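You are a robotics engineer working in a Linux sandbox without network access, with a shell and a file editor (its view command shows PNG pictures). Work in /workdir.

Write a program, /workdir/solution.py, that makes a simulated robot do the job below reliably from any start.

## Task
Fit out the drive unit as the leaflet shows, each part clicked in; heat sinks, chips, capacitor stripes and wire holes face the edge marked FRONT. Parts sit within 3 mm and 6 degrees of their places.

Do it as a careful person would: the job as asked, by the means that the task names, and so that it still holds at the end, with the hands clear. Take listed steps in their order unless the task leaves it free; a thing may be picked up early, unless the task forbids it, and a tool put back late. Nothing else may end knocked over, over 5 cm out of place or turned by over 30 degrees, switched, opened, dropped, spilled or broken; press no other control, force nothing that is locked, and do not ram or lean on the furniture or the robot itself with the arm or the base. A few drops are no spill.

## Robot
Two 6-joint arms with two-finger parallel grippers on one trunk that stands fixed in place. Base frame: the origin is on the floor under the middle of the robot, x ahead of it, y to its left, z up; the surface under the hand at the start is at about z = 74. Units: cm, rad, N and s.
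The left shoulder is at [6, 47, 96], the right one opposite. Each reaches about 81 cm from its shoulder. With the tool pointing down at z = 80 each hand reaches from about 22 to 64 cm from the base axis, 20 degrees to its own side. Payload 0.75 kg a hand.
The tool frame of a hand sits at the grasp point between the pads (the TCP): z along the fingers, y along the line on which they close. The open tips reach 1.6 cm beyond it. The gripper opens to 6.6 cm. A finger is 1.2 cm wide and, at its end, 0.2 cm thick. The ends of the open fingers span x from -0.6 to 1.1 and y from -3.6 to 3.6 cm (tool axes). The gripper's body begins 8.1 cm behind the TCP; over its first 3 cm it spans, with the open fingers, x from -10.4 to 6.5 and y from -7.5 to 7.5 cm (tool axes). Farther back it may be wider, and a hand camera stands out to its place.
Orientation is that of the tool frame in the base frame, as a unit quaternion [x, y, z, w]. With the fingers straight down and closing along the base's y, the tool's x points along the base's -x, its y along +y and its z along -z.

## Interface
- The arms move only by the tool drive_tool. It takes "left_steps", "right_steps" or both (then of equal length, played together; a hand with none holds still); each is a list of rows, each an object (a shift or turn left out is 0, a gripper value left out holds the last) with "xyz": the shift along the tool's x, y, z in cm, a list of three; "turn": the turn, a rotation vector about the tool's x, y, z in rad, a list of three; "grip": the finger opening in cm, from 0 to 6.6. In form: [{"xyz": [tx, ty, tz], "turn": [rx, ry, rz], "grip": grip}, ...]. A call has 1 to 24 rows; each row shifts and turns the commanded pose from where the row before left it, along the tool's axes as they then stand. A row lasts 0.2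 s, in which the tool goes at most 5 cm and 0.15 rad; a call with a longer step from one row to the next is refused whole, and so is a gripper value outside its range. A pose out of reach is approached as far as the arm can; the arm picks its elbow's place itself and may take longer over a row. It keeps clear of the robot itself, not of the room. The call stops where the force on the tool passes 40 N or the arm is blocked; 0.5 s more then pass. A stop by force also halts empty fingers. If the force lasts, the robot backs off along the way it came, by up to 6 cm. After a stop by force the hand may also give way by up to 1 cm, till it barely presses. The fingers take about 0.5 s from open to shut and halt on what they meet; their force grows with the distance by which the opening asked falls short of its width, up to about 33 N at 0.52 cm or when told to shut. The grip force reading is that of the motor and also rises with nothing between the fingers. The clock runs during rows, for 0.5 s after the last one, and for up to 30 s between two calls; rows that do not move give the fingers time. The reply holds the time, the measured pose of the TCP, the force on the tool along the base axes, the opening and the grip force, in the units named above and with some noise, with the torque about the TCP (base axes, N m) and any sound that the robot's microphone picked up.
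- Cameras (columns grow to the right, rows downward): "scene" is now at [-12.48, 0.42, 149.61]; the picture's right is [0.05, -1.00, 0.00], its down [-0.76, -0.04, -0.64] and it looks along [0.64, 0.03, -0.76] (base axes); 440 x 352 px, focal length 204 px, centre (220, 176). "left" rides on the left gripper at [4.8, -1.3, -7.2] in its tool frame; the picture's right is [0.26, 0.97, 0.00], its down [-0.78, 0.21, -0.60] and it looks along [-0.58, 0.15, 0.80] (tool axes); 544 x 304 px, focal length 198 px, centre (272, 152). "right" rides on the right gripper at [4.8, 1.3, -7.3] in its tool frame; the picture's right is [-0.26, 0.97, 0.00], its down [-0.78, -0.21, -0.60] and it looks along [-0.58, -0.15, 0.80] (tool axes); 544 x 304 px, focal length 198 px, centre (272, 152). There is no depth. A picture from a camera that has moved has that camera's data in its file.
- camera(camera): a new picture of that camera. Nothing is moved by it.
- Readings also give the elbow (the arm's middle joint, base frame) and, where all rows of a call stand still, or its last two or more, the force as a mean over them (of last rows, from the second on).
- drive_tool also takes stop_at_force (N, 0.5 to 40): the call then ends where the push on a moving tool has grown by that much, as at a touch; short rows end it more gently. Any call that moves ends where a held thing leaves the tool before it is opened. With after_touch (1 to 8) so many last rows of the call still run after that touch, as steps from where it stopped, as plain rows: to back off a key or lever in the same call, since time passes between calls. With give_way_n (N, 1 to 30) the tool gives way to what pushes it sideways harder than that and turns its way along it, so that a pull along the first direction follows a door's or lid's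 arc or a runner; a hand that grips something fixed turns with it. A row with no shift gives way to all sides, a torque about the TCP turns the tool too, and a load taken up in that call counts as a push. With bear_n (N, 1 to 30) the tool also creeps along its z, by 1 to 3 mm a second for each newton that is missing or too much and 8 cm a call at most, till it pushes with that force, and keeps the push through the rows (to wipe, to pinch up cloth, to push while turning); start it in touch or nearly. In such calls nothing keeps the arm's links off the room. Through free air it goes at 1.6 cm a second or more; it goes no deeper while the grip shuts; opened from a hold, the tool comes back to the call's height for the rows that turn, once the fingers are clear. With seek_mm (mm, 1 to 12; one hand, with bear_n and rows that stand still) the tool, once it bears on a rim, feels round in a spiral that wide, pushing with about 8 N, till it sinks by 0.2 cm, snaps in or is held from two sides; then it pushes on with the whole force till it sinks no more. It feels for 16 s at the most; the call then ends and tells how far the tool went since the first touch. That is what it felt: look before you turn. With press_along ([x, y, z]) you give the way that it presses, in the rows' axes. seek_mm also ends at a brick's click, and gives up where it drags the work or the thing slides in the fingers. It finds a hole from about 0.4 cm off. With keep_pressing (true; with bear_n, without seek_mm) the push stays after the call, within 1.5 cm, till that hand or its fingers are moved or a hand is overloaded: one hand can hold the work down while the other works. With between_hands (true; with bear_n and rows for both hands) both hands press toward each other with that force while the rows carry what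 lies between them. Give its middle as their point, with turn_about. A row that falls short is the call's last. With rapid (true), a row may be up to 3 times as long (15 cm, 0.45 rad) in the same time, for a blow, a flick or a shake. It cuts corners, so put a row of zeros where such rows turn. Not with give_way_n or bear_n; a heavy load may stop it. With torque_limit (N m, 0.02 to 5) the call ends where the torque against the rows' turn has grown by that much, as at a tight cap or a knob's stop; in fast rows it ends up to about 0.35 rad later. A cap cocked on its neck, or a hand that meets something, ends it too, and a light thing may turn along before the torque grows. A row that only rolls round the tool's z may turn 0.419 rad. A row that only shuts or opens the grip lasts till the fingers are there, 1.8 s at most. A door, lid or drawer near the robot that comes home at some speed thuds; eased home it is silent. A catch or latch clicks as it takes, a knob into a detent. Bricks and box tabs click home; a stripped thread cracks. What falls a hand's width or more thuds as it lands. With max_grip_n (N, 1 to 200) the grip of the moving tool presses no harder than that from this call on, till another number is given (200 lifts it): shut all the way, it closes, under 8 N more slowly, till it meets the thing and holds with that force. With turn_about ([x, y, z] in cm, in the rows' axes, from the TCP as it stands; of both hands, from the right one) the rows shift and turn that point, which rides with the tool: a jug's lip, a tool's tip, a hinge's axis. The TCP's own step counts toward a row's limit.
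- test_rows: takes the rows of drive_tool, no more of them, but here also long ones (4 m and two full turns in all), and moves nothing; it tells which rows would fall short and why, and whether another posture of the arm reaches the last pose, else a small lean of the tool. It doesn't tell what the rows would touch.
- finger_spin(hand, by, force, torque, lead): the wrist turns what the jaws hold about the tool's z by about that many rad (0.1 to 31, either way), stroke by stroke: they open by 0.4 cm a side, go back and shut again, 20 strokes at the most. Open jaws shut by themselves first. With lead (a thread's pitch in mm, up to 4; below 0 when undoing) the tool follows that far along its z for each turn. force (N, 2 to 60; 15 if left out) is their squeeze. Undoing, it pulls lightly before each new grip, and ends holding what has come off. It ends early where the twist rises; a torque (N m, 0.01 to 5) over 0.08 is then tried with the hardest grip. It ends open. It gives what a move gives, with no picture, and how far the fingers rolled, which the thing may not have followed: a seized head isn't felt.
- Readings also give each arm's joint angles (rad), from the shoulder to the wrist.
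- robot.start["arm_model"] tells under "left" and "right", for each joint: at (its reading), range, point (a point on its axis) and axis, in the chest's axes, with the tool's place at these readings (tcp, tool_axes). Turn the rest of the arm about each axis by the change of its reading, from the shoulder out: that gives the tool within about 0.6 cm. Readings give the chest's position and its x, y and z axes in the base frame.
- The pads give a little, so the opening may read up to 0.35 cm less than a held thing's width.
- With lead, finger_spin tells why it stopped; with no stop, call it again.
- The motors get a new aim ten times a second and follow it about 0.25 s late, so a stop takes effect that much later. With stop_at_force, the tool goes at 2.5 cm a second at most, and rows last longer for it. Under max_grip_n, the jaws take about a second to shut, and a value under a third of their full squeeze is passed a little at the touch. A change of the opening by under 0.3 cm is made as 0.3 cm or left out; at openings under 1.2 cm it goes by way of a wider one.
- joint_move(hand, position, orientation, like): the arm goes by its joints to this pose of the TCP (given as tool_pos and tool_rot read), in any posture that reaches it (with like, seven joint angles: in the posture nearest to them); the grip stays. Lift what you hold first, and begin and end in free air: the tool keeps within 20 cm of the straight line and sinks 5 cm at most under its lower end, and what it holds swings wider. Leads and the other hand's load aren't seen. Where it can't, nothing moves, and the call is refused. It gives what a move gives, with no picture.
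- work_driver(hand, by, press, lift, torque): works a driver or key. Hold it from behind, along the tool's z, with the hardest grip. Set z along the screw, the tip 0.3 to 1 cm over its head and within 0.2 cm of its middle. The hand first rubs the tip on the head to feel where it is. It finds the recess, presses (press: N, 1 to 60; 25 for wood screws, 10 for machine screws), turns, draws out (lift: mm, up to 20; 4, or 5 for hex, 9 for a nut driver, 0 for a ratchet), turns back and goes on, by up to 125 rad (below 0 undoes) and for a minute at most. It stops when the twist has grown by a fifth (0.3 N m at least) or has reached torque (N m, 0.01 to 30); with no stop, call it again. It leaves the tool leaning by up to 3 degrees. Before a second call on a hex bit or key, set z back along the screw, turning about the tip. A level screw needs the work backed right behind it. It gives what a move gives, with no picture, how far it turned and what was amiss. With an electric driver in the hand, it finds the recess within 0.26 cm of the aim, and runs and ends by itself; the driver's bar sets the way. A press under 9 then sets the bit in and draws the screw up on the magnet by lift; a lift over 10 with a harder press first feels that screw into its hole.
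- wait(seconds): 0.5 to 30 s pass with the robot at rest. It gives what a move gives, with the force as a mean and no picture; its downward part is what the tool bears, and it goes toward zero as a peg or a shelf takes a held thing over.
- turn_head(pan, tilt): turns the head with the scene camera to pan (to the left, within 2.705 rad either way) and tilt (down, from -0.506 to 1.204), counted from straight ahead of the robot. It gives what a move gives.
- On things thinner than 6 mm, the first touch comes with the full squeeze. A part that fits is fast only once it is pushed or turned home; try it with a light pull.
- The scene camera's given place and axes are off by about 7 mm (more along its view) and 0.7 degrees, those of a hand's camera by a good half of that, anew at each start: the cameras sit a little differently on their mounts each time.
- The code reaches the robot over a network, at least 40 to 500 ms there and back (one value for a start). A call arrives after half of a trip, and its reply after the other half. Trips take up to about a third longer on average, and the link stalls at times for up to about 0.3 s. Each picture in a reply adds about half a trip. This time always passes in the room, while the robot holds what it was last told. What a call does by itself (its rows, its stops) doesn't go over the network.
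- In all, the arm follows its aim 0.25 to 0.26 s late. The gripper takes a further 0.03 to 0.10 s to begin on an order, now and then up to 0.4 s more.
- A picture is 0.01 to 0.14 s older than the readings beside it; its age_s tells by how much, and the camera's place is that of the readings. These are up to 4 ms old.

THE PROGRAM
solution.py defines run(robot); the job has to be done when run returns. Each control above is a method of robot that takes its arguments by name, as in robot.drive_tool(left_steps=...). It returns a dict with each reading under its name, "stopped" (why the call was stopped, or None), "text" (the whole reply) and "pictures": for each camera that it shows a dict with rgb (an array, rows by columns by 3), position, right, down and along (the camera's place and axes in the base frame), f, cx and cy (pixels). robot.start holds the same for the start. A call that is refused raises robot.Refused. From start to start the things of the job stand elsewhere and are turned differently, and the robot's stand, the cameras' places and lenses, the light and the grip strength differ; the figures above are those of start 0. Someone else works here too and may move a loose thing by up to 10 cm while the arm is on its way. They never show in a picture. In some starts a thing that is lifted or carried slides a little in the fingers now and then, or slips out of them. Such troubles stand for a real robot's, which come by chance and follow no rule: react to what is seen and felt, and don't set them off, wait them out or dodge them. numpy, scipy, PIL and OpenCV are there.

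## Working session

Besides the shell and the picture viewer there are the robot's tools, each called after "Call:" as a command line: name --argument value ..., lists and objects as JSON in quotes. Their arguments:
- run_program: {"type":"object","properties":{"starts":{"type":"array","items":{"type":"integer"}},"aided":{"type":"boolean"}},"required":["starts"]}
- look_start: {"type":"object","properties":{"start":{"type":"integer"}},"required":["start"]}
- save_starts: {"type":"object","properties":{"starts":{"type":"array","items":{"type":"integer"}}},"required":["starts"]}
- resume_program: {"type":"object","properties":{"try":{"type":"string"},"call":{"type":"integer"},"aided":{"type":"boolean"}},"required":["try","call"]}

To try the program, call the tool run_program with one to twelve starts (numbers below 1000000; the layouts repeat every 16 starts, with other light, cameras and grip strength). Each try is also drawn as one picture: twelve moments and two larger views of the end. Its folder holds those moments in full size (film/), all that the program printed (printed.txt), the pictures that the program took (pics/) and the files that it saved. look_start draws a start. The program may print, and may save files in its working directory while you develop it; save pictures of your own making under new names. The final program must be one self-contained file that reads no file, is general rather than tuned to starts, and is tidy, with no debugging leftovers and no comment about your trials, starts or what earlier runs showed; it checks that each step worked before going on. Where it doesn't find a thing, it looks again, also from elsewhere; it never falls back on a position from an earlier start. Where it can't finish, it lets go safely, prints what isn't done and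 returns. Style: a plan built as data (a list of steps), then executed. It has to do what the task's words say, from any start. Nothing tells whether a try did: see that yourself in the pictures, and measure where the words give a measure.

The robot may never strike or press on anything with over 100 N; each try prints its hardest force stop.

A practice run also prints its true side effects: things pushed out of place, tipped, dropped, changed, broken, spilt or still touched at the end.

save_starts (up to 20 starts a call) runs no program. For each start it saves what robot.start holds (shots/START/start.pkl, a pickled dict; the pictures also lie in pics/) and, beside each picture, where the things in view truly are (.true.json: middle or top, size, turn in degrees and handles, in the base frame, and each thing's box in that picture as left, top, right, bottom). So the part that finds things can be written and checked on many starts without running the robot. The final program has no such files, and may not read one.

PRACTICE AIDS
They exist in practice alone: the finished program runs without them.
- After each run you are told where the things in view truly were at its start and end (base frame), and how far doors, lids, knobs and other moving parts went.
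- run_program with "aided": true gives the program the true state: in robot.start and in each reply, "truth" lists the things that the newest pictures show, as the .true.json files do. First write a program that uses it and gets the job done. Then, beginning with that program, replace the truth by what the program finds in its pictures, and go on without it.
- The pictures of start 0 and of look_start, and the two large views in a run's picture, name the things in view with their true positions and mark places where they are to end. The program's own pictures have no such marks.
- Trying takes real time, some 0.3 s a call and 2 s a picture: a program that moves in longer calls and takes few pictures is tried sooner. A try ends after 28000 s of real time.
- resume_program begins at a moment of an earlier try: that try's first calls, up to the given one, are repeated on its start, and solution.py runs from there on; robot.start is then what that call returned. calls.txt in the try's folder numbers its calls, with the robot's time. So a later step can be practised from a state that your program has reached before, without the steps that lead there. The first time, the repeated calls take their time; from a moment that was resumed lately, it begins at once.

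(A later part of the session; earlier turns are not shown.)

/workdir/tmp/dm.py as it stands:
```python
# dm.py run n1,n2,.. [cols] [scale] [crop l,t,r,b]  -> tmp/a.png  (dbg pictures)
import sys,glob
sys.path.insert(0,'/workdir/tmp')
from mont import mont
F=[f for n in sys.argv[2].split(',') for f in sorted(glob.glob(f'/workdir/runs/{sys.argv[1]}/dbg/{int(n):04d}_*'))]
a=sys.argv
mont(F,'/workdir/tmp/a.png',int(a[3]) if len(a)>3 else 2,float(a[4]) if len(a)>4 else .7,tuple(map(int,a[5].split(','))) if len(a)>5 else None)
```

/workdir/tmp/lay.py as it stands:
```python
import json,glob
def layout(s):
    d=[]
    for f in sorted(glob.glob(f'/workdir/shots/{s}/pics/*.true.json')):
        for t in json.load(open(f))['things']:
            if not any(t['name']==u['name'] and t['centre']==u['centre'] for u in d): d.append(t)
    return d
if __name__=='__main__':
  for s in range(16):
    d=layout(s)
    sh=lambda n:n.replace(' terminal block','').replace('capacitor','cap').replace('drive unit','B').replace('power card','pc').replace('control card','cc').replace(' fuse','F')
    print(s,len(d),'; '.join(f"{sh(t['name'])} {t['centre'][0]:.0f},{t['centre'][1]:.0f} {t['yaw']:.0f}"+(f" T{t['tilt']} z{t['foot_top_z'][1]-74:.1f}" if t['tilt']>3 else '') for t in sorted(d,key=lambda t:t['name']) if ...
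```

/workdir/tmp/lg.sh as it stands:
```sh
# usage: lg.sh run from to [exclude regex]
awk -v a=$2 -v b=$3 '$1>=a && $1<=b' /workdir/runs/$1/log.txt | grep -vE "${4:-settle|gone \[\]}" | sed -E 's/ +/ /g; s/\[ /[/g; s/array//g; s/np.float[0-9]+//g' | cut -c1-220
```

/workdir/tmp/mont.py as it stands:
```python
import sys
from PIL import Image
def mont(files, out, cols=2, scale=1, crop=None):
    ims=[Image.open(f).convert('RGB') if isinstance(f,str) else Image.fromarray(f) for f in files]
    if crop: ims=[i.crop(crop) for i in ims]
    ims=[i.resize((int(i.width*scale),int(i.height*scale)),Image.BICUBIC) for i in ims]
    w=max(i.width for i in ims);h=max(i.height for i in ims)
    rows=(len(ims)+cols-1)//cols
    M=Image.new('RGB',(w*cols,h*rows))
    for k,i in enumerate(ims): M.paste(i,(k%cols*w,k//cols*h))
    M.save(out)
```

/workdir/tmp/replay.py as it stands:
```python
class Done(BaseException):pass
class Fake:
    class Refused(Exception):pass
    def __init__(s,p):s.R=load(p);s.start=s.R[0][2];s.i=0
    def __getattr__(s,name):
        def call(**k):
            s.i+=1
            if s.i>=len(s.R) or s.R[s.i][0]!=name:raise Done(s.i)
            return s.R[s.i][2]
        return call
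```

```bash
cd /workdir && cat src/f_body.py
```

```text
# ---------------------------------------------------------------- moving

BACK_OFF, LIFT = 5.5, 6.0


class Setback(Exception):
    """Something did not go as meant; the step is taken up again from what is seen then."""


def eased(length):
    """Fractions of a way that is this many full rows long, starting and ending gently."""
    for count in itertools.count(1):
        speeds = np.minimum(np.minimum(np.arange(1, count + 1), np.arange(count, 0, -1)) / 3, 1)
        if speeds.sum() >= length:
            return np.cumsum(speeds) / speeds.sum()


class Body:
    """The two arms and their moves."""

    def __init__(self, robot, room):
        self.robot, self.room = robot, room
        self.arms = [Arm(name, robot.start) for name in ('left', 'right')]
        self.chance, self.clicks = np.random.default_rng(0), 0

    def other(self, arm):
        return self.arms[arm is self.arms[0]]

    def note(self, reply):
        for arm in self.arms:
            arm.note(reply)
            if reply['stopped']:
                arm.aim, arm.strain = arm.reading, np.zeros(6)
        self.clicks += 'snap' in reply['text']
        return reply

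    def play(self, arm, rows, **options):
        try:
            return self.note(self.robot.drive_tool(**{f'{arm.name}_steps': rows}, **options))
        except self.robot.Refused as refusal:
            raise Setback(str(refusal)) from None

    def drive(self, arm, aims, grip=None):
        """Plays commanded poses, one to a row."""
        for first in range(0, len(aims), 24):
            poses = [arm.aim, *aims[first:first + 24]]
            steps = [step_between(a, b).tolist() for a, b in zip(poses, poses[1:])]
            rows = [dict(xyz=step[:3], turn=step[3:]) for step in steps]
            if grip is not None and first == 0:
                rows[0]['grip'] = float(grip)
            reply = self.play(arm, rows)
            if reply['stopped']:
                raise Setback(reply['stopped'])
            if 'out of reach' in reply['text']:
                # A stop makes the commanded pose known again.
                arm.aim = arm.reading
                self.play(arm, [dict(xyz=[0, 0, -0.25])] * 4 + [dict(xyz=[0, 0, 0.25])] * 4, stop_at_force=0.5)
                raise Setback(f'the {arm.name} arm fell short')
            arm.aim = poses[-1]
            for change in np.diff(arm.angles(np.array(poses)), axis=0):
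                arm.strain = np.clip(arm.strain + change, -PLAY, PLAY)
        return reply

    def grip(self, arm, gap, rows=1):
        return self.drive(arm, [arm.aim] * rows, gap)

    def line(self, start, end, speed):
        step = step_between(start, end)
        return [stepped(start, step * t) for t in eased(max(norm(step[:3]) / speed, norm(step[3:]) / 0.1))]

    def swing(self, arm, way):
        """Commanded poses along a way through joint angles."""
        aims = []
        for a, b in zip(way, way[1:]):
            samples = arm.counted(np.linspace(a, b, 9))
            length = 8 * max(max(d / 4.6, r / 0.142) for d, r in map(apart, samples, samples[1:]))
            aims += list(arm.counted(a + eased(length)[:, None] * (b - a)))
        return aims

    def room_for(self, arm, joints, gap, boxes):
        """For each set of joint angles the gaps to the known things, to what may lie about and to the other arm."""
        other, balls = self.other(arm), arm_balls(arm, joints, gap)
        others = arm_balls(other, other.joints, other.gap)
        return np.stack([clearance(boxes, balls), clearance([CLUTTER], balls), gap_between(balls, others)], -1)

    def way_to(self, arm, start, goal, gap):
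        """Joint angles to pass through so that the arm stays clear."""
        boxes = self.room.boxes()
        ends = np.minimum(self.room_for(arm, np.array([start, goal]), gap, boxes), 2.8)

        def shortfall(way):
            joints = np.vstack([np.linspace(a, b, 2 + int(np.abs(b - a) @ (30, 30, 20, 10, 10, 5))) for a, b in zip(way, way[1:])])
            places = arm.links(joints)[2][:, :3, 3]
            wanted = np.minimum(ends + 0.25 * cdist(places, places[[0, -1]])[..., None] - 0.3, 2.8).min(1)
            return (wanted - self.room_for(arm, joints, gap, boxes)).max()

        def raised(joints, by, fold):
            return np.clip(joints + (0, -by - fold, 1.6 * fold, 0, by - 0.6 * fold, 0), LOWEST, HIGHEST)

        ways = [[start, goal]]
        for by, fold in ((0.1, 0), (0.1, 0.2), (0.22, 0), (0.22, 0.35), (0.35, 0.6)):
            a, b = raised(start, by, fold), raised(goal, by, fold)
            ways += [[start, b, goal], [start, a, goal], [start, a, b, goal]]
        for _ in range(25):
            a, b = (raised(j + self.chance.normal(0, 0.2, 6), *self.chance.uniform(0, 0.4, 2)) for j in (start, goal))
            ways.append([start, a, b, goal])
        tried = []
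        for way in ways:
            tried.append(shortfall(way))
            if tried[-1] <= 0:
                break
        if min(tried) > 1.5:
            raise Setback(f'no clear way for the {arm.name} arm')
        return ways[np.argmin(tried)]

    def travel(self, arm, pose, grip=None):
        """Goes through free air to a pose, roughly."""
        start, goal = arm.angles(arm.aim) + arm.errors[:6], arm.joints_for(pose)
        if slack(goal) < -0.1:
            raise Setback(f'out of reach for the {arm.name} arm')
        way = self.way_to(arm, start, goal, arm.gap if grip is None else grip)
        self.drive(arm, self.swing(arm, way), grip)

    def glide(self, arm, pose, speed=1.5, grip=None):
        """Goes straight to a pose, commanding each soft joint as far ahead as it will trail."""
        poses = [arm.reading] + self.line(arm.reading, arm.counted(arm.joints_for(pose)), speed)
        joints = arm.angles(np.array(poses))
        lead, strain, aims = arm.lead, arm.strain, []
        for before, after in zip(joints, joints[1:]):
            change = after - before
            strain = np.clip(strain + np.where(np.abs(change) > 0.001, 12 * change, 0), -PLAY, PLAY)
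            aims += [before + lead + strain] * (not aims) + [after + lead + strain]
        return self.drive(arm, list(arm.links(np.array(aims))[2]), grip)

    def nudge(self, arm, change):
        """Turns joints a little, taking up their play first."""
        strain = np.clip(arm.strain + 8 * change, -PLAY, PLAY)
        return self.turn(arm, change + (strain - arm.strain) * (1, 0.75, 0, 1, 1, 1))

    def turn(self, arm, change, rows=1):
        joints = arm.angles(arm.aim) + np.linspace(0, change, rows + 1)[1:]
        return self.drive(arm, list(arm.links(joints)[2]))

    def relax(self, arm, lead):
        """Stops pushing, given the lead that the arm had in free air."""
        self.turn(arm, arm.angles(arm.reading) + lead - arm.angles(arm.aim), 3)
        arm.strain = np.zeros(6)

    def settle(self, arm, pose, point=TIP, within=(0.1, 0.1, 0.12), moves=8):
        """Brings a point of the hand to where it would be at a pose, or as low as it gets without pushing."""
        lead, free = arm.lead, max(arm.push, 2.5)
        for move in range(moves):
            miss = carry(pose, point) - carry(arm.pose, point)
            off = miss / within / max(1, 0.4 * move)
            LOG('  settle', miss, dstep(arm.pose, pose)[3:])  #D
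            if norm(miss / (0.4, 0.4, 0.9)) > 1 or apart(arm.pose, pose)[1] > 2 * DEG:
                self.glide(arm, pose, 1.0)
            elif norm(off[:2]) > 1 or abs(off[2]) > 1:
                self.nudge(arm, arm.change_for(point, miss if abs(off[2]) > 1 else miss[:2]))
            else:
                break
            above = (carry(arm.pose, point) - carry(pose, point))[2]
            if arm.push > free + 4.5:
                LOG('  touch', arm.push, above)  #D
                self.relax(arm, lead)
                pose = shifted(pose, np.clip(above + 0.08, 0.08, 0.8) * Z)
        if norm((carry(pose, point) - carry(arm.pose, point)) / np.add(within, (0.5, 0.5, 0.9))) > 1:
            raise Setback(f'the {arm.name} hand does not get to its place')

    def press(self, arm, foot, goal, rim, force):
        """Steers the foot of a held part down past a rim to a place and pushes until it clicks, up to a force."""
        sink, push = arm.change_for(foot, -Z), -arm.slopes(foot)[2] / STIFFNESS
        lead, spring, clicks = arm.lead, sink[1] / push[1], self.clicks
        load, share, pauses, owed = 0.0, 0.8, 5, -0.5 * arm.strain * (0, 0, 1, 0, 0, 0)
        for _ in range(32):
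            miss = goal - carry(arm.pose, foot)
            steering = load < 4 and -miss[2] > rim - 0.35
            step = 0.22 if steering else 0.3 if load < 5 else 0.45
            if steering and pauses and -miss[2] < rim + 0.45 and norm(miss[:2]) > 0.14:
                step, pauses = 0.04, pauses - 1
            aside = arm.change_for(foot, 0.75 * miss[:2] * steering)
            play = np.clip(arm.strain + 8 * aside, -PLAY, PLAY) - arm.strain
            ahead = step * (share * sink + (1 - share) * spring * push * (load > 1))
            change = aside + play * (1, 0, 0, 0, 0, 0) + owed + ahead
            change[1] = step * sink[1]
            self.turn(arm, change, 2)
            felt, sunk = arm.push - 2, goal[2] - miss[2] - carry(arm.pose, foot)[2]
            gained = max(0.0, min(load + (step - sunk) * spring, felt)) - load
            load, share = load + gained, np.clip(sunk / step, 0.15, 0.9) if step > 0.1 else 0.7
            owed = gained * push + (sunk * sink - ahead) * (not steering)
            LOG('  press', carry(arm.pose, foot) - goal, 'load', load, felt, step)  #D
            if self.clicks > clicks or load > force or felt > force + 6 or miss[2] + sunk > 1.0:
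                break
        self.relax(arm, lead)

    def lift(self, arm):
        """Raises a hand, first with a light pull; tells whether what it holds came along."""
        start, lead = arm.pose, arm.lead
        pull, rest = partial(self.glide, arm, shifted(start, 1.3 * Z)), partial(self.relax, arm, lead)
        for move in (pull, pull, rest) * 2:
            move()
            if arm.pose[2, 3] > start[2, 3] + 0.55:
                self.glide(arm, shifted(start, LIFT * Z))
                return True
        return False

    def viewpoint(self, arm, place, distance=10.0, unlike=()):
        """A clear pose from which the arm's camera sees a place, not along the given lines of sight; or None."""
        away = place - arm.shoulder
        tilts, spins = (a.ravel() * DEG for a in np.meshgrid(np.arange(-15, 76, 15), np.arange(0, 360, 20)))
        rots = rot_z(np.arctan2(away[1], away[0])) @ turns(1, -tilts) @ turns(2, spins) @ DOWN
        poses = poses_of(place - rots @ (0.9 - 0.08 * distance, 0, distance), rots)
        joints = arm.joints_for(poses)
        costs = 3 * tilts ** 2 + 0.4 * np.abs(joints - arm.joints).max(1)
        sights = place - (poses @ arm.mount)[:, :3, 3]
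        for sight in unlike:
            costs += 25 * (sights @ sight / norm(sights, axis=1) / norm(sight) - 0.8).clip(0)
        boxes = self.room.boxes()
        for i in np.argsort(costs):
            if slack(joints[i]) > 0 and self.room_for(arm, joints[i], arm.gap, boxes).min() > 2.4:
                return poses[i]
        return None

    def park(self, arm, grip=None):
        pose = pose_of((33, 46 * arm.side, 97), DOWN)
        if apart(arm.pose, pose)[0] > 5:
            self.travel(arm, pose, grip)
```

```bash
cd /workdir && sh tmp/lg.sh 019_start44 195 470 'settle|gone \[\]|press|board|<<' | head -90
```

```text
196 259 SEEN power card True [-0.04 -0.03 -0.03 -0.78 0.03 1.27] lean 48.77 [('true', ([-0.2, -0.7, 0.1]), 1.0, 3)]
198 262 STEP Step(part='control card', x=10.1, y=7.2) cpu 23.7
198 262 plan 1 6.37 pick 0.43 skew 0.0 left close[0. -1. 0.] along[0.61 0. -0.79] tip[-1.3 -0.1 3.5]
201 270 tray 0.76 [0.21 0.44 0.17 -0.91 -0.55 -0.49]
201 270 wanted ('control card', 0.9, 2.4, ([-0.03, 0.17, 0.1 , -1.14, -0.06, -0.09]), 1)
201 270 blob [47.85 36.95 75.9 ] None
201 270 cost 0.43 0.43 sunk -0.11
204 275 shut 0.42 0.51 [0.01 -0.02 0.08 0.12 -0.13 0.19]
207 279 hold firm 0.86 2512 loose 0.88 2549 [0.3 -0.06 -0.39 0.16 -0.52 0.08]
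207 279 move 1 5.17 971
207 279 meeting 0.93 [30.25 -8.38 82.45]
210 290 hold firm 0.72 2039 loose 0.8 2292 [-0.02 -0.04 -0.31 0.32 2.74 -0.45]
212 293 offered 0.81 [0.07 -0.15 -0.12 0.07 -0.26 -0.95]
214 295 offered 0.67 [0.01 -0.03 -0.04 -0.27 -0.22 0.07]
216 298 shut 0.42 0.51 [0.03 0.02 0.09 0.03 -0.01 0.14]
221 308 hold firm 0.83 2402 loose 0.83 2416 [-0.01 0. 0.01 -0.01 0.27 -0.02]
221 308 move 0 1.21 0
223 312 hold firm 0.58 1650 loose 0.66 2203 [-0.13 -0.03 -0.61 0.24 -1.3 0.05]
223 312 SETBACK the control card may have slid
227 317 hold firm 0.88 3258 loose 0.89 3286 [-0.06 -0. -0.03 -0.01 0.79 -0.05]
227 317 hold firm 0.88 3258 loose 0.89 3288 [-0.16 -0.01 -0.08 -0.02 2.04 -0.13]
227 317 INSPECTED [-0.08 0. -0.2 0.24 0.35 -0.13]
227 317 move 0 1.21 0
229 324 hold firm 0.65 1956 loose 0.69 2197 [-0.05 -0. -0.37 0.27 -0.45 -0. ]
231 326 hold firm 0.71 2019 loose 0.7 2010 [0.17 0.02 0.03 0.18 -2.14 0.18]
232 328 over [0.06 0.12 1.87 0.17 0.01 -0.29]
247 342 SEEN control card False [0.13 0.08 0.72 -0.3 0.59 -0.39] lean 36.72 [('true', ([-0.3, -0.3, 0.6]), 0.0, 10)]
249 345 SETBACK the control card did not click in
253 350 hold firm 0.84 3064 loose 0.82 3053 [0.12 0. 0.04 -0.02 -1.41 0.12]
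253 350 hold firm 0.84 3064 loose 0.86 3150 [-0.38 -0. -0.05 -0.01 4.91 -0.49]
253 350 INSPECTED [-0.15 0.01 0.29 -0.26 3.12 0.97]
253 350 move 0 1.2 0
255 357 hold firm 0.68 1826 loose 0.73 2097 [-0.22 -0.02 -0.46 0.36 1.35 -0.16]
257 360 hold firm 0.67 1972 loose 0.65 2080 [-0.05 0.01 -0.18 0.27 0.12 0.21]
259 362 over [0.01 0.08 1.72 0.26 -0.01 -0.17]
274 376 SEEN control card False [0.28 0.08 0.71 -0.44 -0.2 -0.33] lean 33.37 [('true', ([-0.1, -0.3, 0.6]), 0.0, 10)]
276 380 SETBACK the control card did not click in
280 385 hold firm 0.8 2782 loose 0.79 2771 [0.17 0. 0.03 0. -2.06 0.2 ]
280 385 hold firm 0.8 2782 loose 0.84 2953 [-0.48 -0.01 -0.14 0.03 6.96 -0.64]
280 385 INSPECTED [-0.2 -0.02 0.25 -0.66 3.99 0.85]
280 385 move 0 1.24 0
282 391 hold firm 0.65 1777 loose 0.7 1930 [-0.06 -0.05 -0.47 0. -0.76 -0.48]
284 394 hold firm 0.7 1758 loose 0.71 1798 [0.16 0.02 -0.25 0.49 -3.34 0.22]
286 396 over [0. -0.15 1.69 -0.34 -0.13 0.54]
302 412 SEEN control card False [0.06 0.11 0.63 -0.03 -0.13 -0.57] lean 30.15 [('true', ([-0.4, -0.3, 0.5]), 0.0, 13)]
304 415 SETBACK the control card did not click in
308 420 hold firm 0.76 2757 loose 0.75 2770 [0.12 0. 0.05 -0. -1.18 0.09]
308 420 hold firm 0.76 2757 loose 0.85 3169 [-1.01 0. -0.05 0.06 14.63 -1.35]
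308 420 INSPECTED [-1.09 -0.05 0.21 -0.75 16.95 0.03]
308 420 move 0 1.41 0
310 427 hold firm 0.67 2130 loose 0.65 2123 [0.27 0.02 0.12 0.1 -3.23 0.08]
312 429 hold firm 0.62 1925 loose 0.63 1905 [0.18 -0. 0.09 -0.16 -2.63 0.11]
314 432 over [0.09 -0.12 1.32 -0.38 0.07 0.07]
332 449 SEEN control card False [0.04 0.04 0.85 -0.28 0.35 -0.49] lean 15.84 [('true', ([0. , -0.4, 0.7]), -2.0, 5)]
334 452 SETBACK the control card did not click in
338 458 hold firm 0.86 3080 loose 0.87 3089 [-0.01 -0. -0.05 0.03 0.24 -0.01]
338 458 hold firm 0.86 3080 loose 0.88 3123 [-0.01 -0. -0.13 0.11 0.34 -0.03]
338 458 INSPECTED [-0.02 -0.18 -0.01 -1.74 -0.28 -2.09]
338 458 move 2 8.25 832
338 458 meeting 1.28 [31.86 16.39 88.5 ]
340 467 hold firm 0.61 1446 loose 0.61 1564 [0.24 -0.01 -0.12 -0.01 -2.51 0.38]
342 471 offered 0.57 [-0.01 0.69 0.27 2.21 0.55 1.57]
344 473 offered 0.72 [-0.07 -0.02 -0.14 0.33 -0.08 0.13]
348 477 shut 0.42 0.51 [0.12 -0.12 -0.1 -0.54 0.14 -0.41]
352 484 hold firm 0.85 349 loose 0.87 354 [-0.22 0.02 -0.03 -0.18 -0.34 -0.34]
352 484 move 1 4.99 969
352 484 meeting 1.42 [34.63 19.82 88.74]
354 487 hold firm 0.68 169 loose 0.44 156 [0.45 0.04 0.65 -0.35 -11.38 -0.38]
356 491 offered 0.66 [-0.02 -0.69 -0.07 -0.34 -0.94 -0.76]
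358 493 offered 0.56 [0.01 -0.14 -0.1 -0.26 -0.12 -0.12]
360 496 shut 0.42 0.51 [-0.04 -0.05 -0.02 0. -0.01 -0.12]
364 503 hold firm 0.75 2014 loose 0.77 2038 [-0.11 -0.02 -0.09 -0.12 1.14 -0.11]
364 503 move 0 1.16 0
366 507 hold firm 0.73 2406 loose 0.74 2515 [-0.21 -0.02 -0.26 0.04 1.67 -0.13]
369 510 hold firm 0.74 2373 loose 0.73 2353 [-0.01 -0.01 -0.09 0.07 -0.37 -0.13]
370 512 over [0.07 -0.1 1.67 -0.23 -0.21 -0.01]
388 529 SEEN control card False [0.32 0.07 0.32 -1.07 -0.41 -0.63] lean 34.11 [('true', ([0.1, -0.2, 0.5]), -1.0, 10)]
390 532 SETBACK the control card did not click in
394 538 hold firm 0.85 3055 loose 0.83 3031 [0.3 0.01 0.07 -0.02 -3.77 0.51]
394 538 hold firm 0.85 3055 loose 0.85 3108 [-0.35 -0.01 -0.12 -0.01 5.44 -0.4 ]
394 538 INSPECTED [-0.31 -0.08 0.6 -1.57 5.99 -0.11]
394 538 move 0 1.16 0
396 544 hold firm 0.74 2255 loose 0.78 2429 [-0.15 -0.02 -0.4 0.2 0.96 -0.08]
398 546 hold firm 0.72 1838 loose 0.73 1844 [0.13 -0.01 -0.15 0.1 -2.62 0.02]
400 549 over [0.03 0.07 1.73 0.21 0.13 0.04]
417 565 SEEN control card False [0.25 0.05 0.64 -0.22 -0.01 -0.75] lean 29.24 [('true', ([0. , -0.3, 0.5]), 0.0, 10)]
419 569 SETBACK the control card did not click in
423 574 hold firm 0.81 2954 loose 0.8 2944 [0.13 0. 0.02 -0.02 -1.64 0.23]
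423 574 hold firm 0.81 2954 loose 0.85 3174 [-0.59 -0.01 -0.16 0.08 8.67 -0.78]
423 574 INSPECTED [-0.16 0.01 0.34 -0.39 3.25 1.14]
```

```bash
cd /workdir && ls runs/019_start44/dbg | awk -F_ '$1>=205 && $1<=320' | tr '\n' ' '; python3 tmp/dm.py 019_start44 221,223,227,231,253,257 2 0.7
```

```text
0207_hold.jpg 0210_hold.jpg 0212_offer.jpg 0214_offer.jpg 0221_hold.jpg 0223_hold.jpg 0227_hold.jpg 0229_hold.jpg 0231_hold.jpg 0253_hold.jpg 0255_hold.jpg 0257_hold.jpg 0280_hold.jpg 0282_hold.jpg 0284_hold.jpg 0308_hold.jpg 0310_hold.jpg 0312_hold.jpg 
```

View /workdir/tmp/a.png

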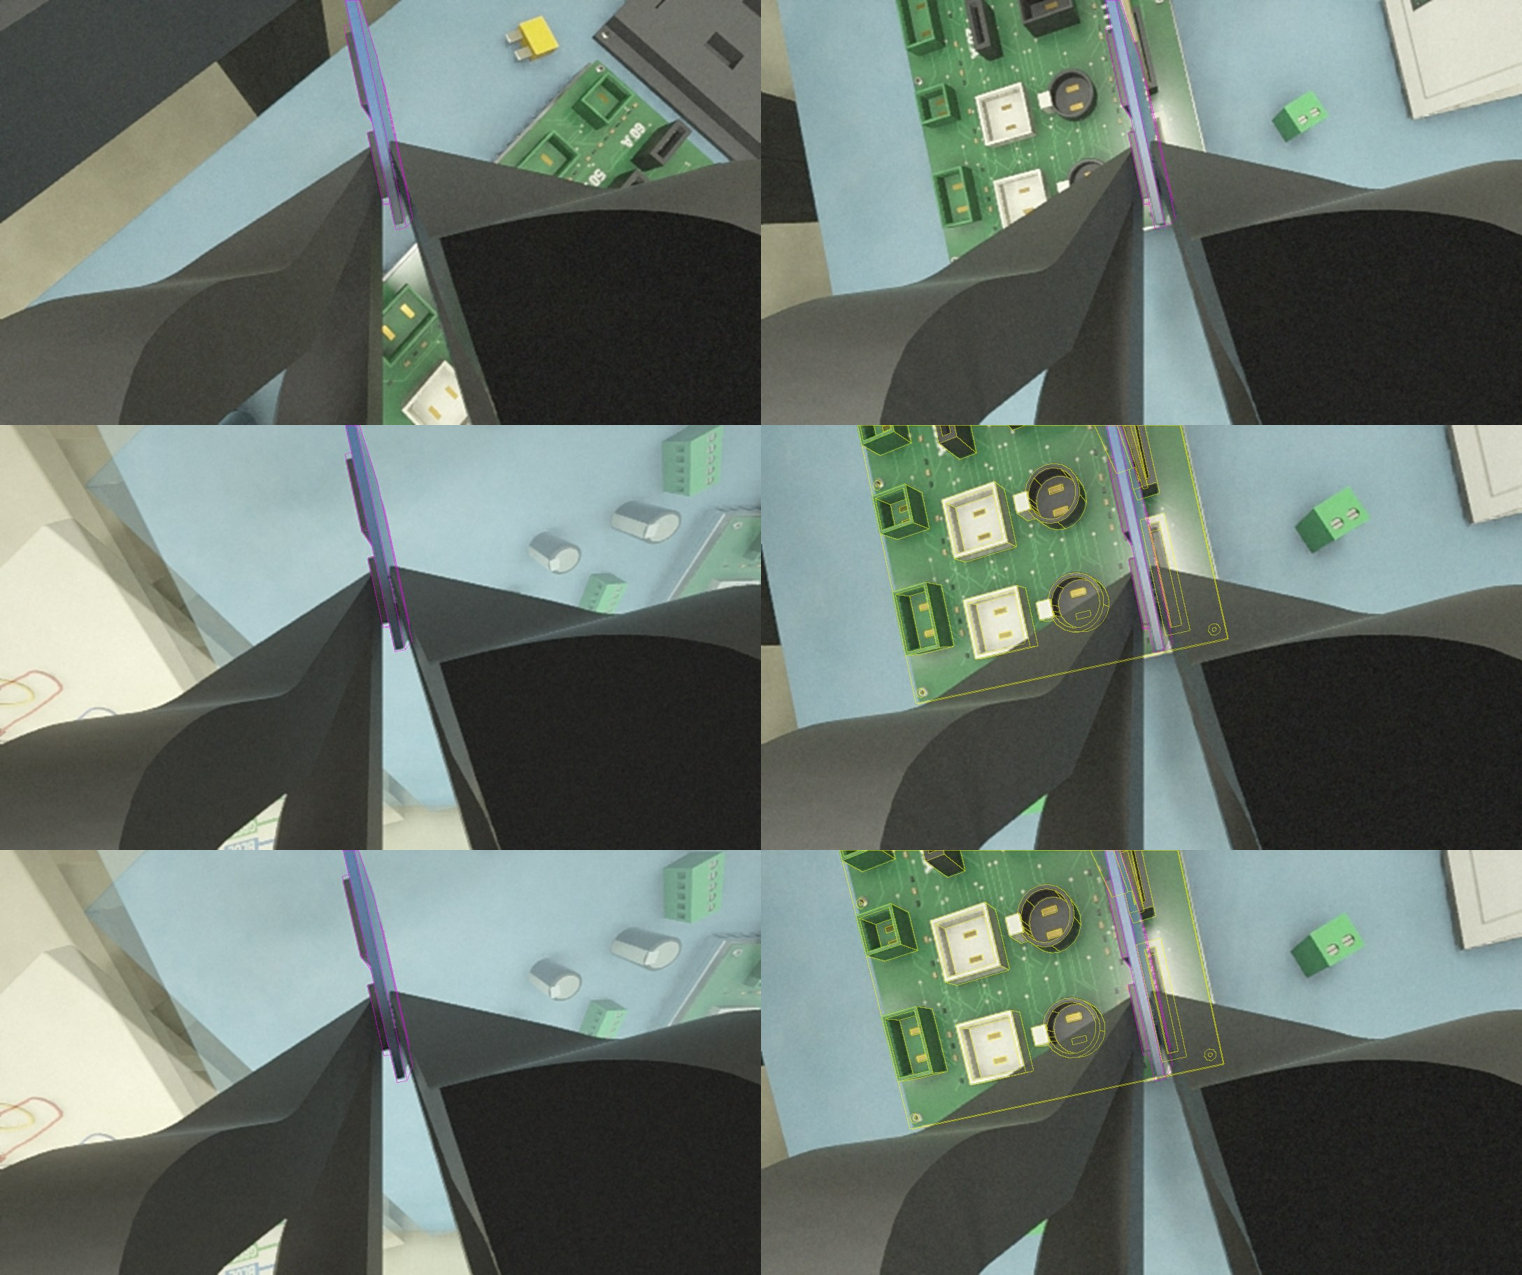

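```bash
cd /workdir && cat tmp/st.py; cat tmp/lib.py | head -70
```

```text
exec(open('/workdir/tmp/lib.py').read())
import re
rows=[]
for d in sorted(sum([glob.glob(f'/workdir/runs/{p}_start*') for p in sys.argv[1:]],[])):
    S=load(d+'/snap.pkl');first=True
    for l in open(d+'/log.txt'):
        if 'STEP' in l:first=True
        if 'SEEN' not in l:continue
        n=int(l.split()[0]);s=[x for x in S if x[0]<n][-1][1]
        a=[{k:thaw(v) for k,v in x.items()} for x in s[3:]];a=[x for x in a if x['part']][0]
        g=inverse(a['hold']);p=carry(g,PADS);lean=float(l.split('lean')[1].split()[0])
        rows.append((a['part'].name,'True' in l,first,lean,norm(p[:2]),'XYZ'[np.abs(g[:3,1]).argmax()],p[2],d[-11:],n));first=False
for nm in ('power','control','relay','capac','choke','fuse','block'):
    r=[x for x in rows if nm in x[0] and x[2]];print(nm,len(r),'first fails',sum(not x[1] for x in r),'offcentre>1:',[(int(x[1]),round(x[4],1)) for x in r if x[4]>1], 'lean>45:',sum(x[3]>45 for x in r))
    for x in r:
        if not x[1]:print('    ',x[0],'lean %.0f off %.1f %s h %.1f'%x[3:7],x[7:])
import os;os.environ["OMP_NUM_THREADS"]=os.environ["OPENBLAS_NUM_THREADS"]="1"
import sys,glob,pickle,time,json,os
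sys.path.insert(0,'/workdir/tmp')
for _f in sorted(glob.glob('/workdir/src/[a-z]_*.py')): exec(compile(open(_f).read(),_f,'exec'))
exec(open('/workdir/tmp/dev.py').read())
from mont import mont
from lay import layout
def survey(s):
    d=pickle.load(open(f'/workdir/runs/010_start{s}/survey.pkl','rb'));V=[]
    for x in d['views']:
        v=View.__new__(View);v.__dict__.update(x);v.free=v.free.astype('f');V.append(v)
    return d['board'],d['tray'],V
SUR=(96,98,99,101,102,107,108,109,110,111)
def load(p):
    f=open(p if p.endswith('.pkl') else f'/workdir/runs/{p}/rec.pkl','rb');o=[]
    while True:
        try:o.append(pickle.load(f))
        except (EOFError,pickle.UnpicklingError):return o
def jac(a,q):
    return np.array([np.r_[(a.links(q+d)[2][:3,3]-a.links(q)[2][:3,3]),vector_of(a.links(q+d)[2][:3,:3]@a.links(q)[2][:3,:3].T)] for d in 1e-5*np.eye(6)]).T/1e-5
def thaw(t):
    if t[0]=='Part':
        d={k:thaw(v) for k,v in t[1].items()};p=Part(d['name'],d['pose'],d['info']);p.__dict__.update(d)
        for r in t[2]:
            q=p
            if r:q=Part(*r[:3]);q.score=r[3]
            p.rivals.append(q)
        return p
    if t[0] in('Box','Step'):return globals()[t[0]](*t[1])
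    if t[0] in('list','tuple'):return (list if t[0]=='list' else tuple)(thaw(x) for x in t[1])
    return t[1]
exec(open('/workdir/tmp/replay.py').read())
_C={}
def runof(run):
    if run not in _C:_C.clear();_C[run]=(Fake(run),dict(load(f'/workdir/runs/{run}/snap.pkl')))
    return _C[run]
class _N:n=0;t=0;truth=[]
def restore(run,call):
    """state just before camera call number `call`"""
    global REC
    fake,S=runof(run);fake.i=call-1;F=Fitter(fake);REC=_N();REC.n=call;REC.truth=fake.R[call][2].get('truth',[])
    for o,d in zip((F.eyes,F.body,F.room,*F.body.arms),S[call-1]):o.__dict__.update({k:thaw(v) for k,v in d.items()})
    F.arm=F.body.arms[fake.R[call][1]['camera']=='right']
    return F
def quiet(show=False):
    global LOG,SAVE,SNAP
    SAVE=SNAP=lambda *a:None
    LOG=(lambda *a:print(*[round(float(x),2) if isinstance(x,(float,np.floating)) else x for x in a])) if show else SAVE
```

```bash
cd /workdir && timeout 500 python3 tmp/st.py 016 018 019 | sed 's/np.float64//g'
```

```text
power 91 first fails 5 offcentre>1: [(1, (1.8)), (1, (1.6)), (1, (1.7)), (1, (1.7)), (1, (1.6)), (1, (1.6)), (1, (1.8)), (1, (1.8)), (1, (1.7)), (1, (1.5)), (1, (1.6)), (1, (1.7)), (1, (1.6)), (1, (1.6)), (1, (1.6)), (0, (1.6)), (1, (1.6)), (1, (1.6)), (1, (1.7)), (1, (1.6)), (0, (1.7)), (1, (1.8)), (1, (1.7))] lean>45: 12
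     power card lean 39 off 0.5 Y h 4.1 ('016_start15', 172)
     power card lean 48 off 0.3 X h 4.5 ('/016_start9', 118)
     power card lean 1 off 0.5 Y h 3.9 ('019_start35', 75)
     power card lean 49 off 1.6 Y h 3.8 ('019_start37', 171)
     power card lean 50 off 1.7 Y h 3.9 ('019_start44', 163)
control 31 first fails 4 offcentre>1: [(1, (1.4)), (1, (1.6)), (1, (1.6)), (1, (1.5)), (0, (1.6)), (1, (1.5)), (1, (1.5)), (1, (1.5)), (0, (1.6)), (1, (1.6)), (1, (1.5)), (1, (1.6)), (1, (1.4)), (1, (1.6)), (0, (1.4)), (1, (1.5)), (1, (1.6)), (0, (1.5)), (1, (1.5)), (1, (1.6)), (1, (1.6))] lean>45: 1
     control card lean 43 off 1.6 Y h 2.7 ('/016_start2', 219)
     control card lean 46 off 1.6 Y h 2.8 ('018_start21', 221)
     control card lean 38 off 1.4 Y h 3.7 ('019_start40', 241)
     control card lean 37 off 1.5 Y h 3.7 ('019_start44', 247)
relay 91 first fails 4 offcentre>1: [] lean>45: 9
     relay lean 45 off 0.6 X h 2.9 ('016_start12', 313)
     relay lean 21 off 0.4 X h 1.8 ('/016_start5', 400)
     relay lean 7 off 0.2 X h 2.9 ('018_start26', 300)
     relay lean 51 off 0.0 X h 2.4 ('019_start34', 283)
capac 62 first fails 2 offcentre>1: [] lean>45: 0
     capacitor lean 9 off 0.2 X h 2.7 ('019_start34', 525)
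     capacitor lean 2 off 0.3 X h 2.7 ('019_start47', 323)
choke 62 first fails 0 offcentre>1: [] lean>45: 0
fuse 92 first fails 4 offcentre>1: [] lean>45: 27
     red fuse lean 44 off 0.4 X h 2.7 ('016_start14', 582)
     red fuse lean 48 off 0.4 X h 2.6 ('018_start26', 662)
     yellow fuse lean 4 off 0.1 Y h 2.8 ('019_start42', 589)
     blue fuse lean 51 off 0.6 X h 2.7 ('019_start44', 833)
block 123 first fails 0 offcentre>1: [] lean>45: 0
```

```bash
cd /workdir && grep -h "SEEN capacitor" runs/01[689]_*/log.txt | sed -E 's/ +/ /g; s/array//g; s/np.float[0-9]+//g' | awk '{print $5,$(NF-1),$NF}' | tr '\n' ';' ; echo; grep -n "STEP" runs/019_start32/log.txt | grep -E "capac|choke"; sh tmp/lg.sh 019_start32 395 490 'settle|gone \[\]|press|board|<<'
```

```text
True -1.0, 0)];True -3.0, 0)];True 1.0, 1)];True 0.0, 0)];True -1.0, 0)];True 1.0, 0)];True 0.0, 0)];True 0.0, 0)];True 0.0, 0)];True 0.0, 1)];True -2.0, 0)];True 1.0, 0)];True 1.0, 0)];True -1.0, 0)];True 0.0, 1)];True 0.0, 1)];True 1.0, 0)];True 0.0, 0)];True -2.0, 0)];True -2.0, 0)];True 0.0, 0)];True -3.0, 1)];True 0.0, 1)];True 0.0, 0)];True 2.0, 1)];True 0.0, 0)];True 2.0, 0)];True 1.0, 0)];True 1.0, 0)];True -2.0, 1)];True 0.0, 0)];True 0.0, 0)];True -2.0, 0)];True 0.0, 0)];True 0.0, 0)];True 1.0, 0)];True 2.0, 1)];True 0.0, 0)];True 0.0, 0)];True 9.0, 0)];False 3.0, 12)];True 0.0, 0)];True -2.0, 0)];True 2.0, 0)];True -1.0, 0)];True 1.0, 1)];True 0.0, 0)];True 3.0, 1)];True -1.0, 0)];True -2.0, 0)];True -1.0, 2)];True -2.0, 0)];True -3.0, 0)];True 0.0, 2)];True 0.0, 1)];True 1.0, 1)];True 1.0, 0)];True 0.0, 0)];True 0.0, 0)];True 0.0, 0)];True 0.0, 0)];False 0.0, 19)];True 0.0, 0)];True 0.0, 0)];
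466:389 554 STEP Step(part='capacitor', x=4.5, y=2.4) cpu 32.92
500:419 598 STEP Step(part='capacitor', x=10.3, y=2.4) cpu 34.42
545:454 645 STEP Step(part='choke', x=4.5, y=-2.4) cpu 37.37
582:487 690 STEP Step(part='choke', x=10.3, y=-2.4) cpu 38.65
395 564 shut 2.35 2.49 [-0.08 0.04 -0.07 0.15 -0.05 0.16]
398 567 hold firm 0.79 1520 loose 0.79 1520 [0. -0. 0. -0.01 -0. -0. ]
398 567 move 0 0.18 0
401 577 hold firm 0.68 1496 loose 0.63 1385 [0.06 -0.28 0.19 -2.84 -0.34 -0.74]
403 580 hold firm 0.74 1628 loose 0.74 1636 [0. 0. 0.01 0.03 0.04 -0.29]
404 582 over [-0.06 0. 1.32 -0.03 0.17 -0.16]
417 594 SEEN capacitor True [0.02 0.04 0.03 -0.17 -0.12 0.03] lean 7.99 [('true', ([-0.03, -0.24, 0.1 ]), 0.0, 0)]
419 598 STEP Step(part='capacitor', x=10.3, y=2.4) cpu 34.42
419 598 plan 0 1.14 pick 0.33 skew 0.0 right close[0. 1. 0.] along[0.38 0. -0.92] tip[0.2 0. 2.1]
421 602 wanted ('capacitor', 0.83, 4.0, ([-0.35, 0.58, -0.29, -0.08, 0.34, -0.38]), 2)
421 602 blob [38.51 -46.43 75.5 ] None
421 602 make sure capacitor [1.0, 0.84]
423 605 wanted ('capacitor', 0.89, 2.6, ([-0.06, -0.24, 0.01, -0.09, -0.35, -0.28]), 1)
423 605 blob [39.16 -46.34 75.5 ] None
423 605 plan 0 1.14 pick 0.33 skew 0.0 right close[0. 1. 0.] along[0.38 0. -0.92] tip[0.2 0. 2.1]
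425 608 wanted ('capacitor', 0.85, 3.9, ([0.05, 0.21, -0.31, 0.07, 0.21, 0.23]), 1)
425 608 blob [38.55 -46.48 75.5 ] None
425 608 cost 0.33 0.33 sunk 0.31
428 613 shut 2.37 2.49 [-0.03 -0.02 0.03 -0.04 -0.21 0.34]
431 617 hold firm 0.86 1837 loose 0.86 1851 [-0. -0. 0. -0.01 -0. 0.2 ]
431 617 move 0 0.77 0
433 622 hold firm 0.75 1139 loose 0.78 1170 [0. 0. -0. 0.06 -0. 1.06]
435 624 hold firm 0.63 992 loose 0.73 1117 [-0.09 0. 0.04 -0.13 0.4 10.45]
436 626 over [-0.01 -0.05 1.64 -0.35 -0.16 0.29]
452 642 SEEN capacitor True [0.14 -0. -0.01 -0.13 -0.58 -0.28] lean 22.57 [('true', ([-0.1 , -0.14, 0.1 ]), 9.0, 0)]
454 645 STEP Step(part='choke', x=4.5, y=-2.4) cpu 37.37
454 645 plan 0 1.06 pick 0.1 skew 0.0 right close[0. -1. 0.] along[0.26 0. -0.97] tip[0.1 0. 1.3]
457 653 wanted ('choke', 0.85, 3.2, ([-0.63, 0.4 , -0.37, -0.18, -0.43, 0.01]), 1)
457 653 cost 0.1 0.1 sunk 0.36
461 659 shut 2.6 2.7 [-0.06 0.03 0.08 0.19 0. 0.54]
464 662 hold firm 0.77 2870 loose 0.77 2870 [0. -0. 0.01 -0.04 0.07 0. ]
464 662 move 0 1.4 0
466 666 hold firm 0.71 2089 loose 0.71 2086 [-0. 0. -0.04 -0.09 -0.13 -0.02]
468 669 hold firm 0.72 2069 loose 0.67 1996 [0.12 -0. 0.05 0.09 -2.87 -0.27]
469 671 over [-0.02 -0.02 1.46 -0.25 -0.38 0.04]
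485 686 SEEN choke True [-0.08 0.03 -0.03 0.38 0.05 -0.51] lean 15.18 [('true', ([-0.05, -0.18, 0.1 ]), -1.0, 0)]
487 690 STEP Step(part='choke', x=10.3, y=-2.4) cpu 38.65
487 690 plan 0 2.7 pick 0.27 skew 0.0 right close[0. -1. 0.] along[0.5 0. -0.87] tip[0.3 0. 1.3]
489 694 wanted ('choke', 0.82, 3.0, ([-0.62, 0.34, -0.5 , 0.04, 0.86, -0.18]), 1)
489 694 blob [40.25 -35.32 75.5 ] None
489 694 cost 0.27 0.26 sunk 0.51
```

```bash
cd /workdir && cat tmp/dm.py tmp/raw.py; python3 tmp/dm.py 019_start32 431,433,435 2 0.8
```

```text
# dm.py run n1,n2,.. [cols] [scale] [crop l,t,r,b]  -> tmp/a.png  (dbg pictures)
import sys,glob
sys.path.insert(0,'/workdir/tmp')
from mont import mont
F=[f for n in sys.argv[2].split(',') for f in sorted(glob.glob(f'/workdir/runs/{sys.argv[1]}/dbg/{int(n):04d}_*'))]
a=sys.argv
mont(F,'/workdir/tmp/a.png',int(a[3]) if len(a)>3 else 2,float(a[4]) if len(a)>4 else .7,tuple(map(int,a[5].split(','))) if len(a)>5 else None)
# raw.py run n1,n2 cols scale crop -> tmp/a.png
import sys,pickle
sys.path.insert(0,'/workdir/tmp')
from mont import mont
a=sys.argv
F=[]
for run,ns in zip(a[1].split('/'),a[2].split('/')):
    f=open(f'/workdir/runs/{run}/rec.pkl','rb');R=[]
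    while True:
        try:R.append(pickle.load(f))
        except Exception:break
    F+=[(255*(list(R[int(n)][2]['pictures'].values())[0]['rgb']/255.)**.75).astype('uint8') for n in ns.split(',')]
mont(F,'/workdir/tmp/a.png',int(a[3]) if len(a)>3 else 2,float(a[4]) if len(a)>4 else 1.4,tuple(map(int,a[5].split(','))) if len(a)>5 else None)
```

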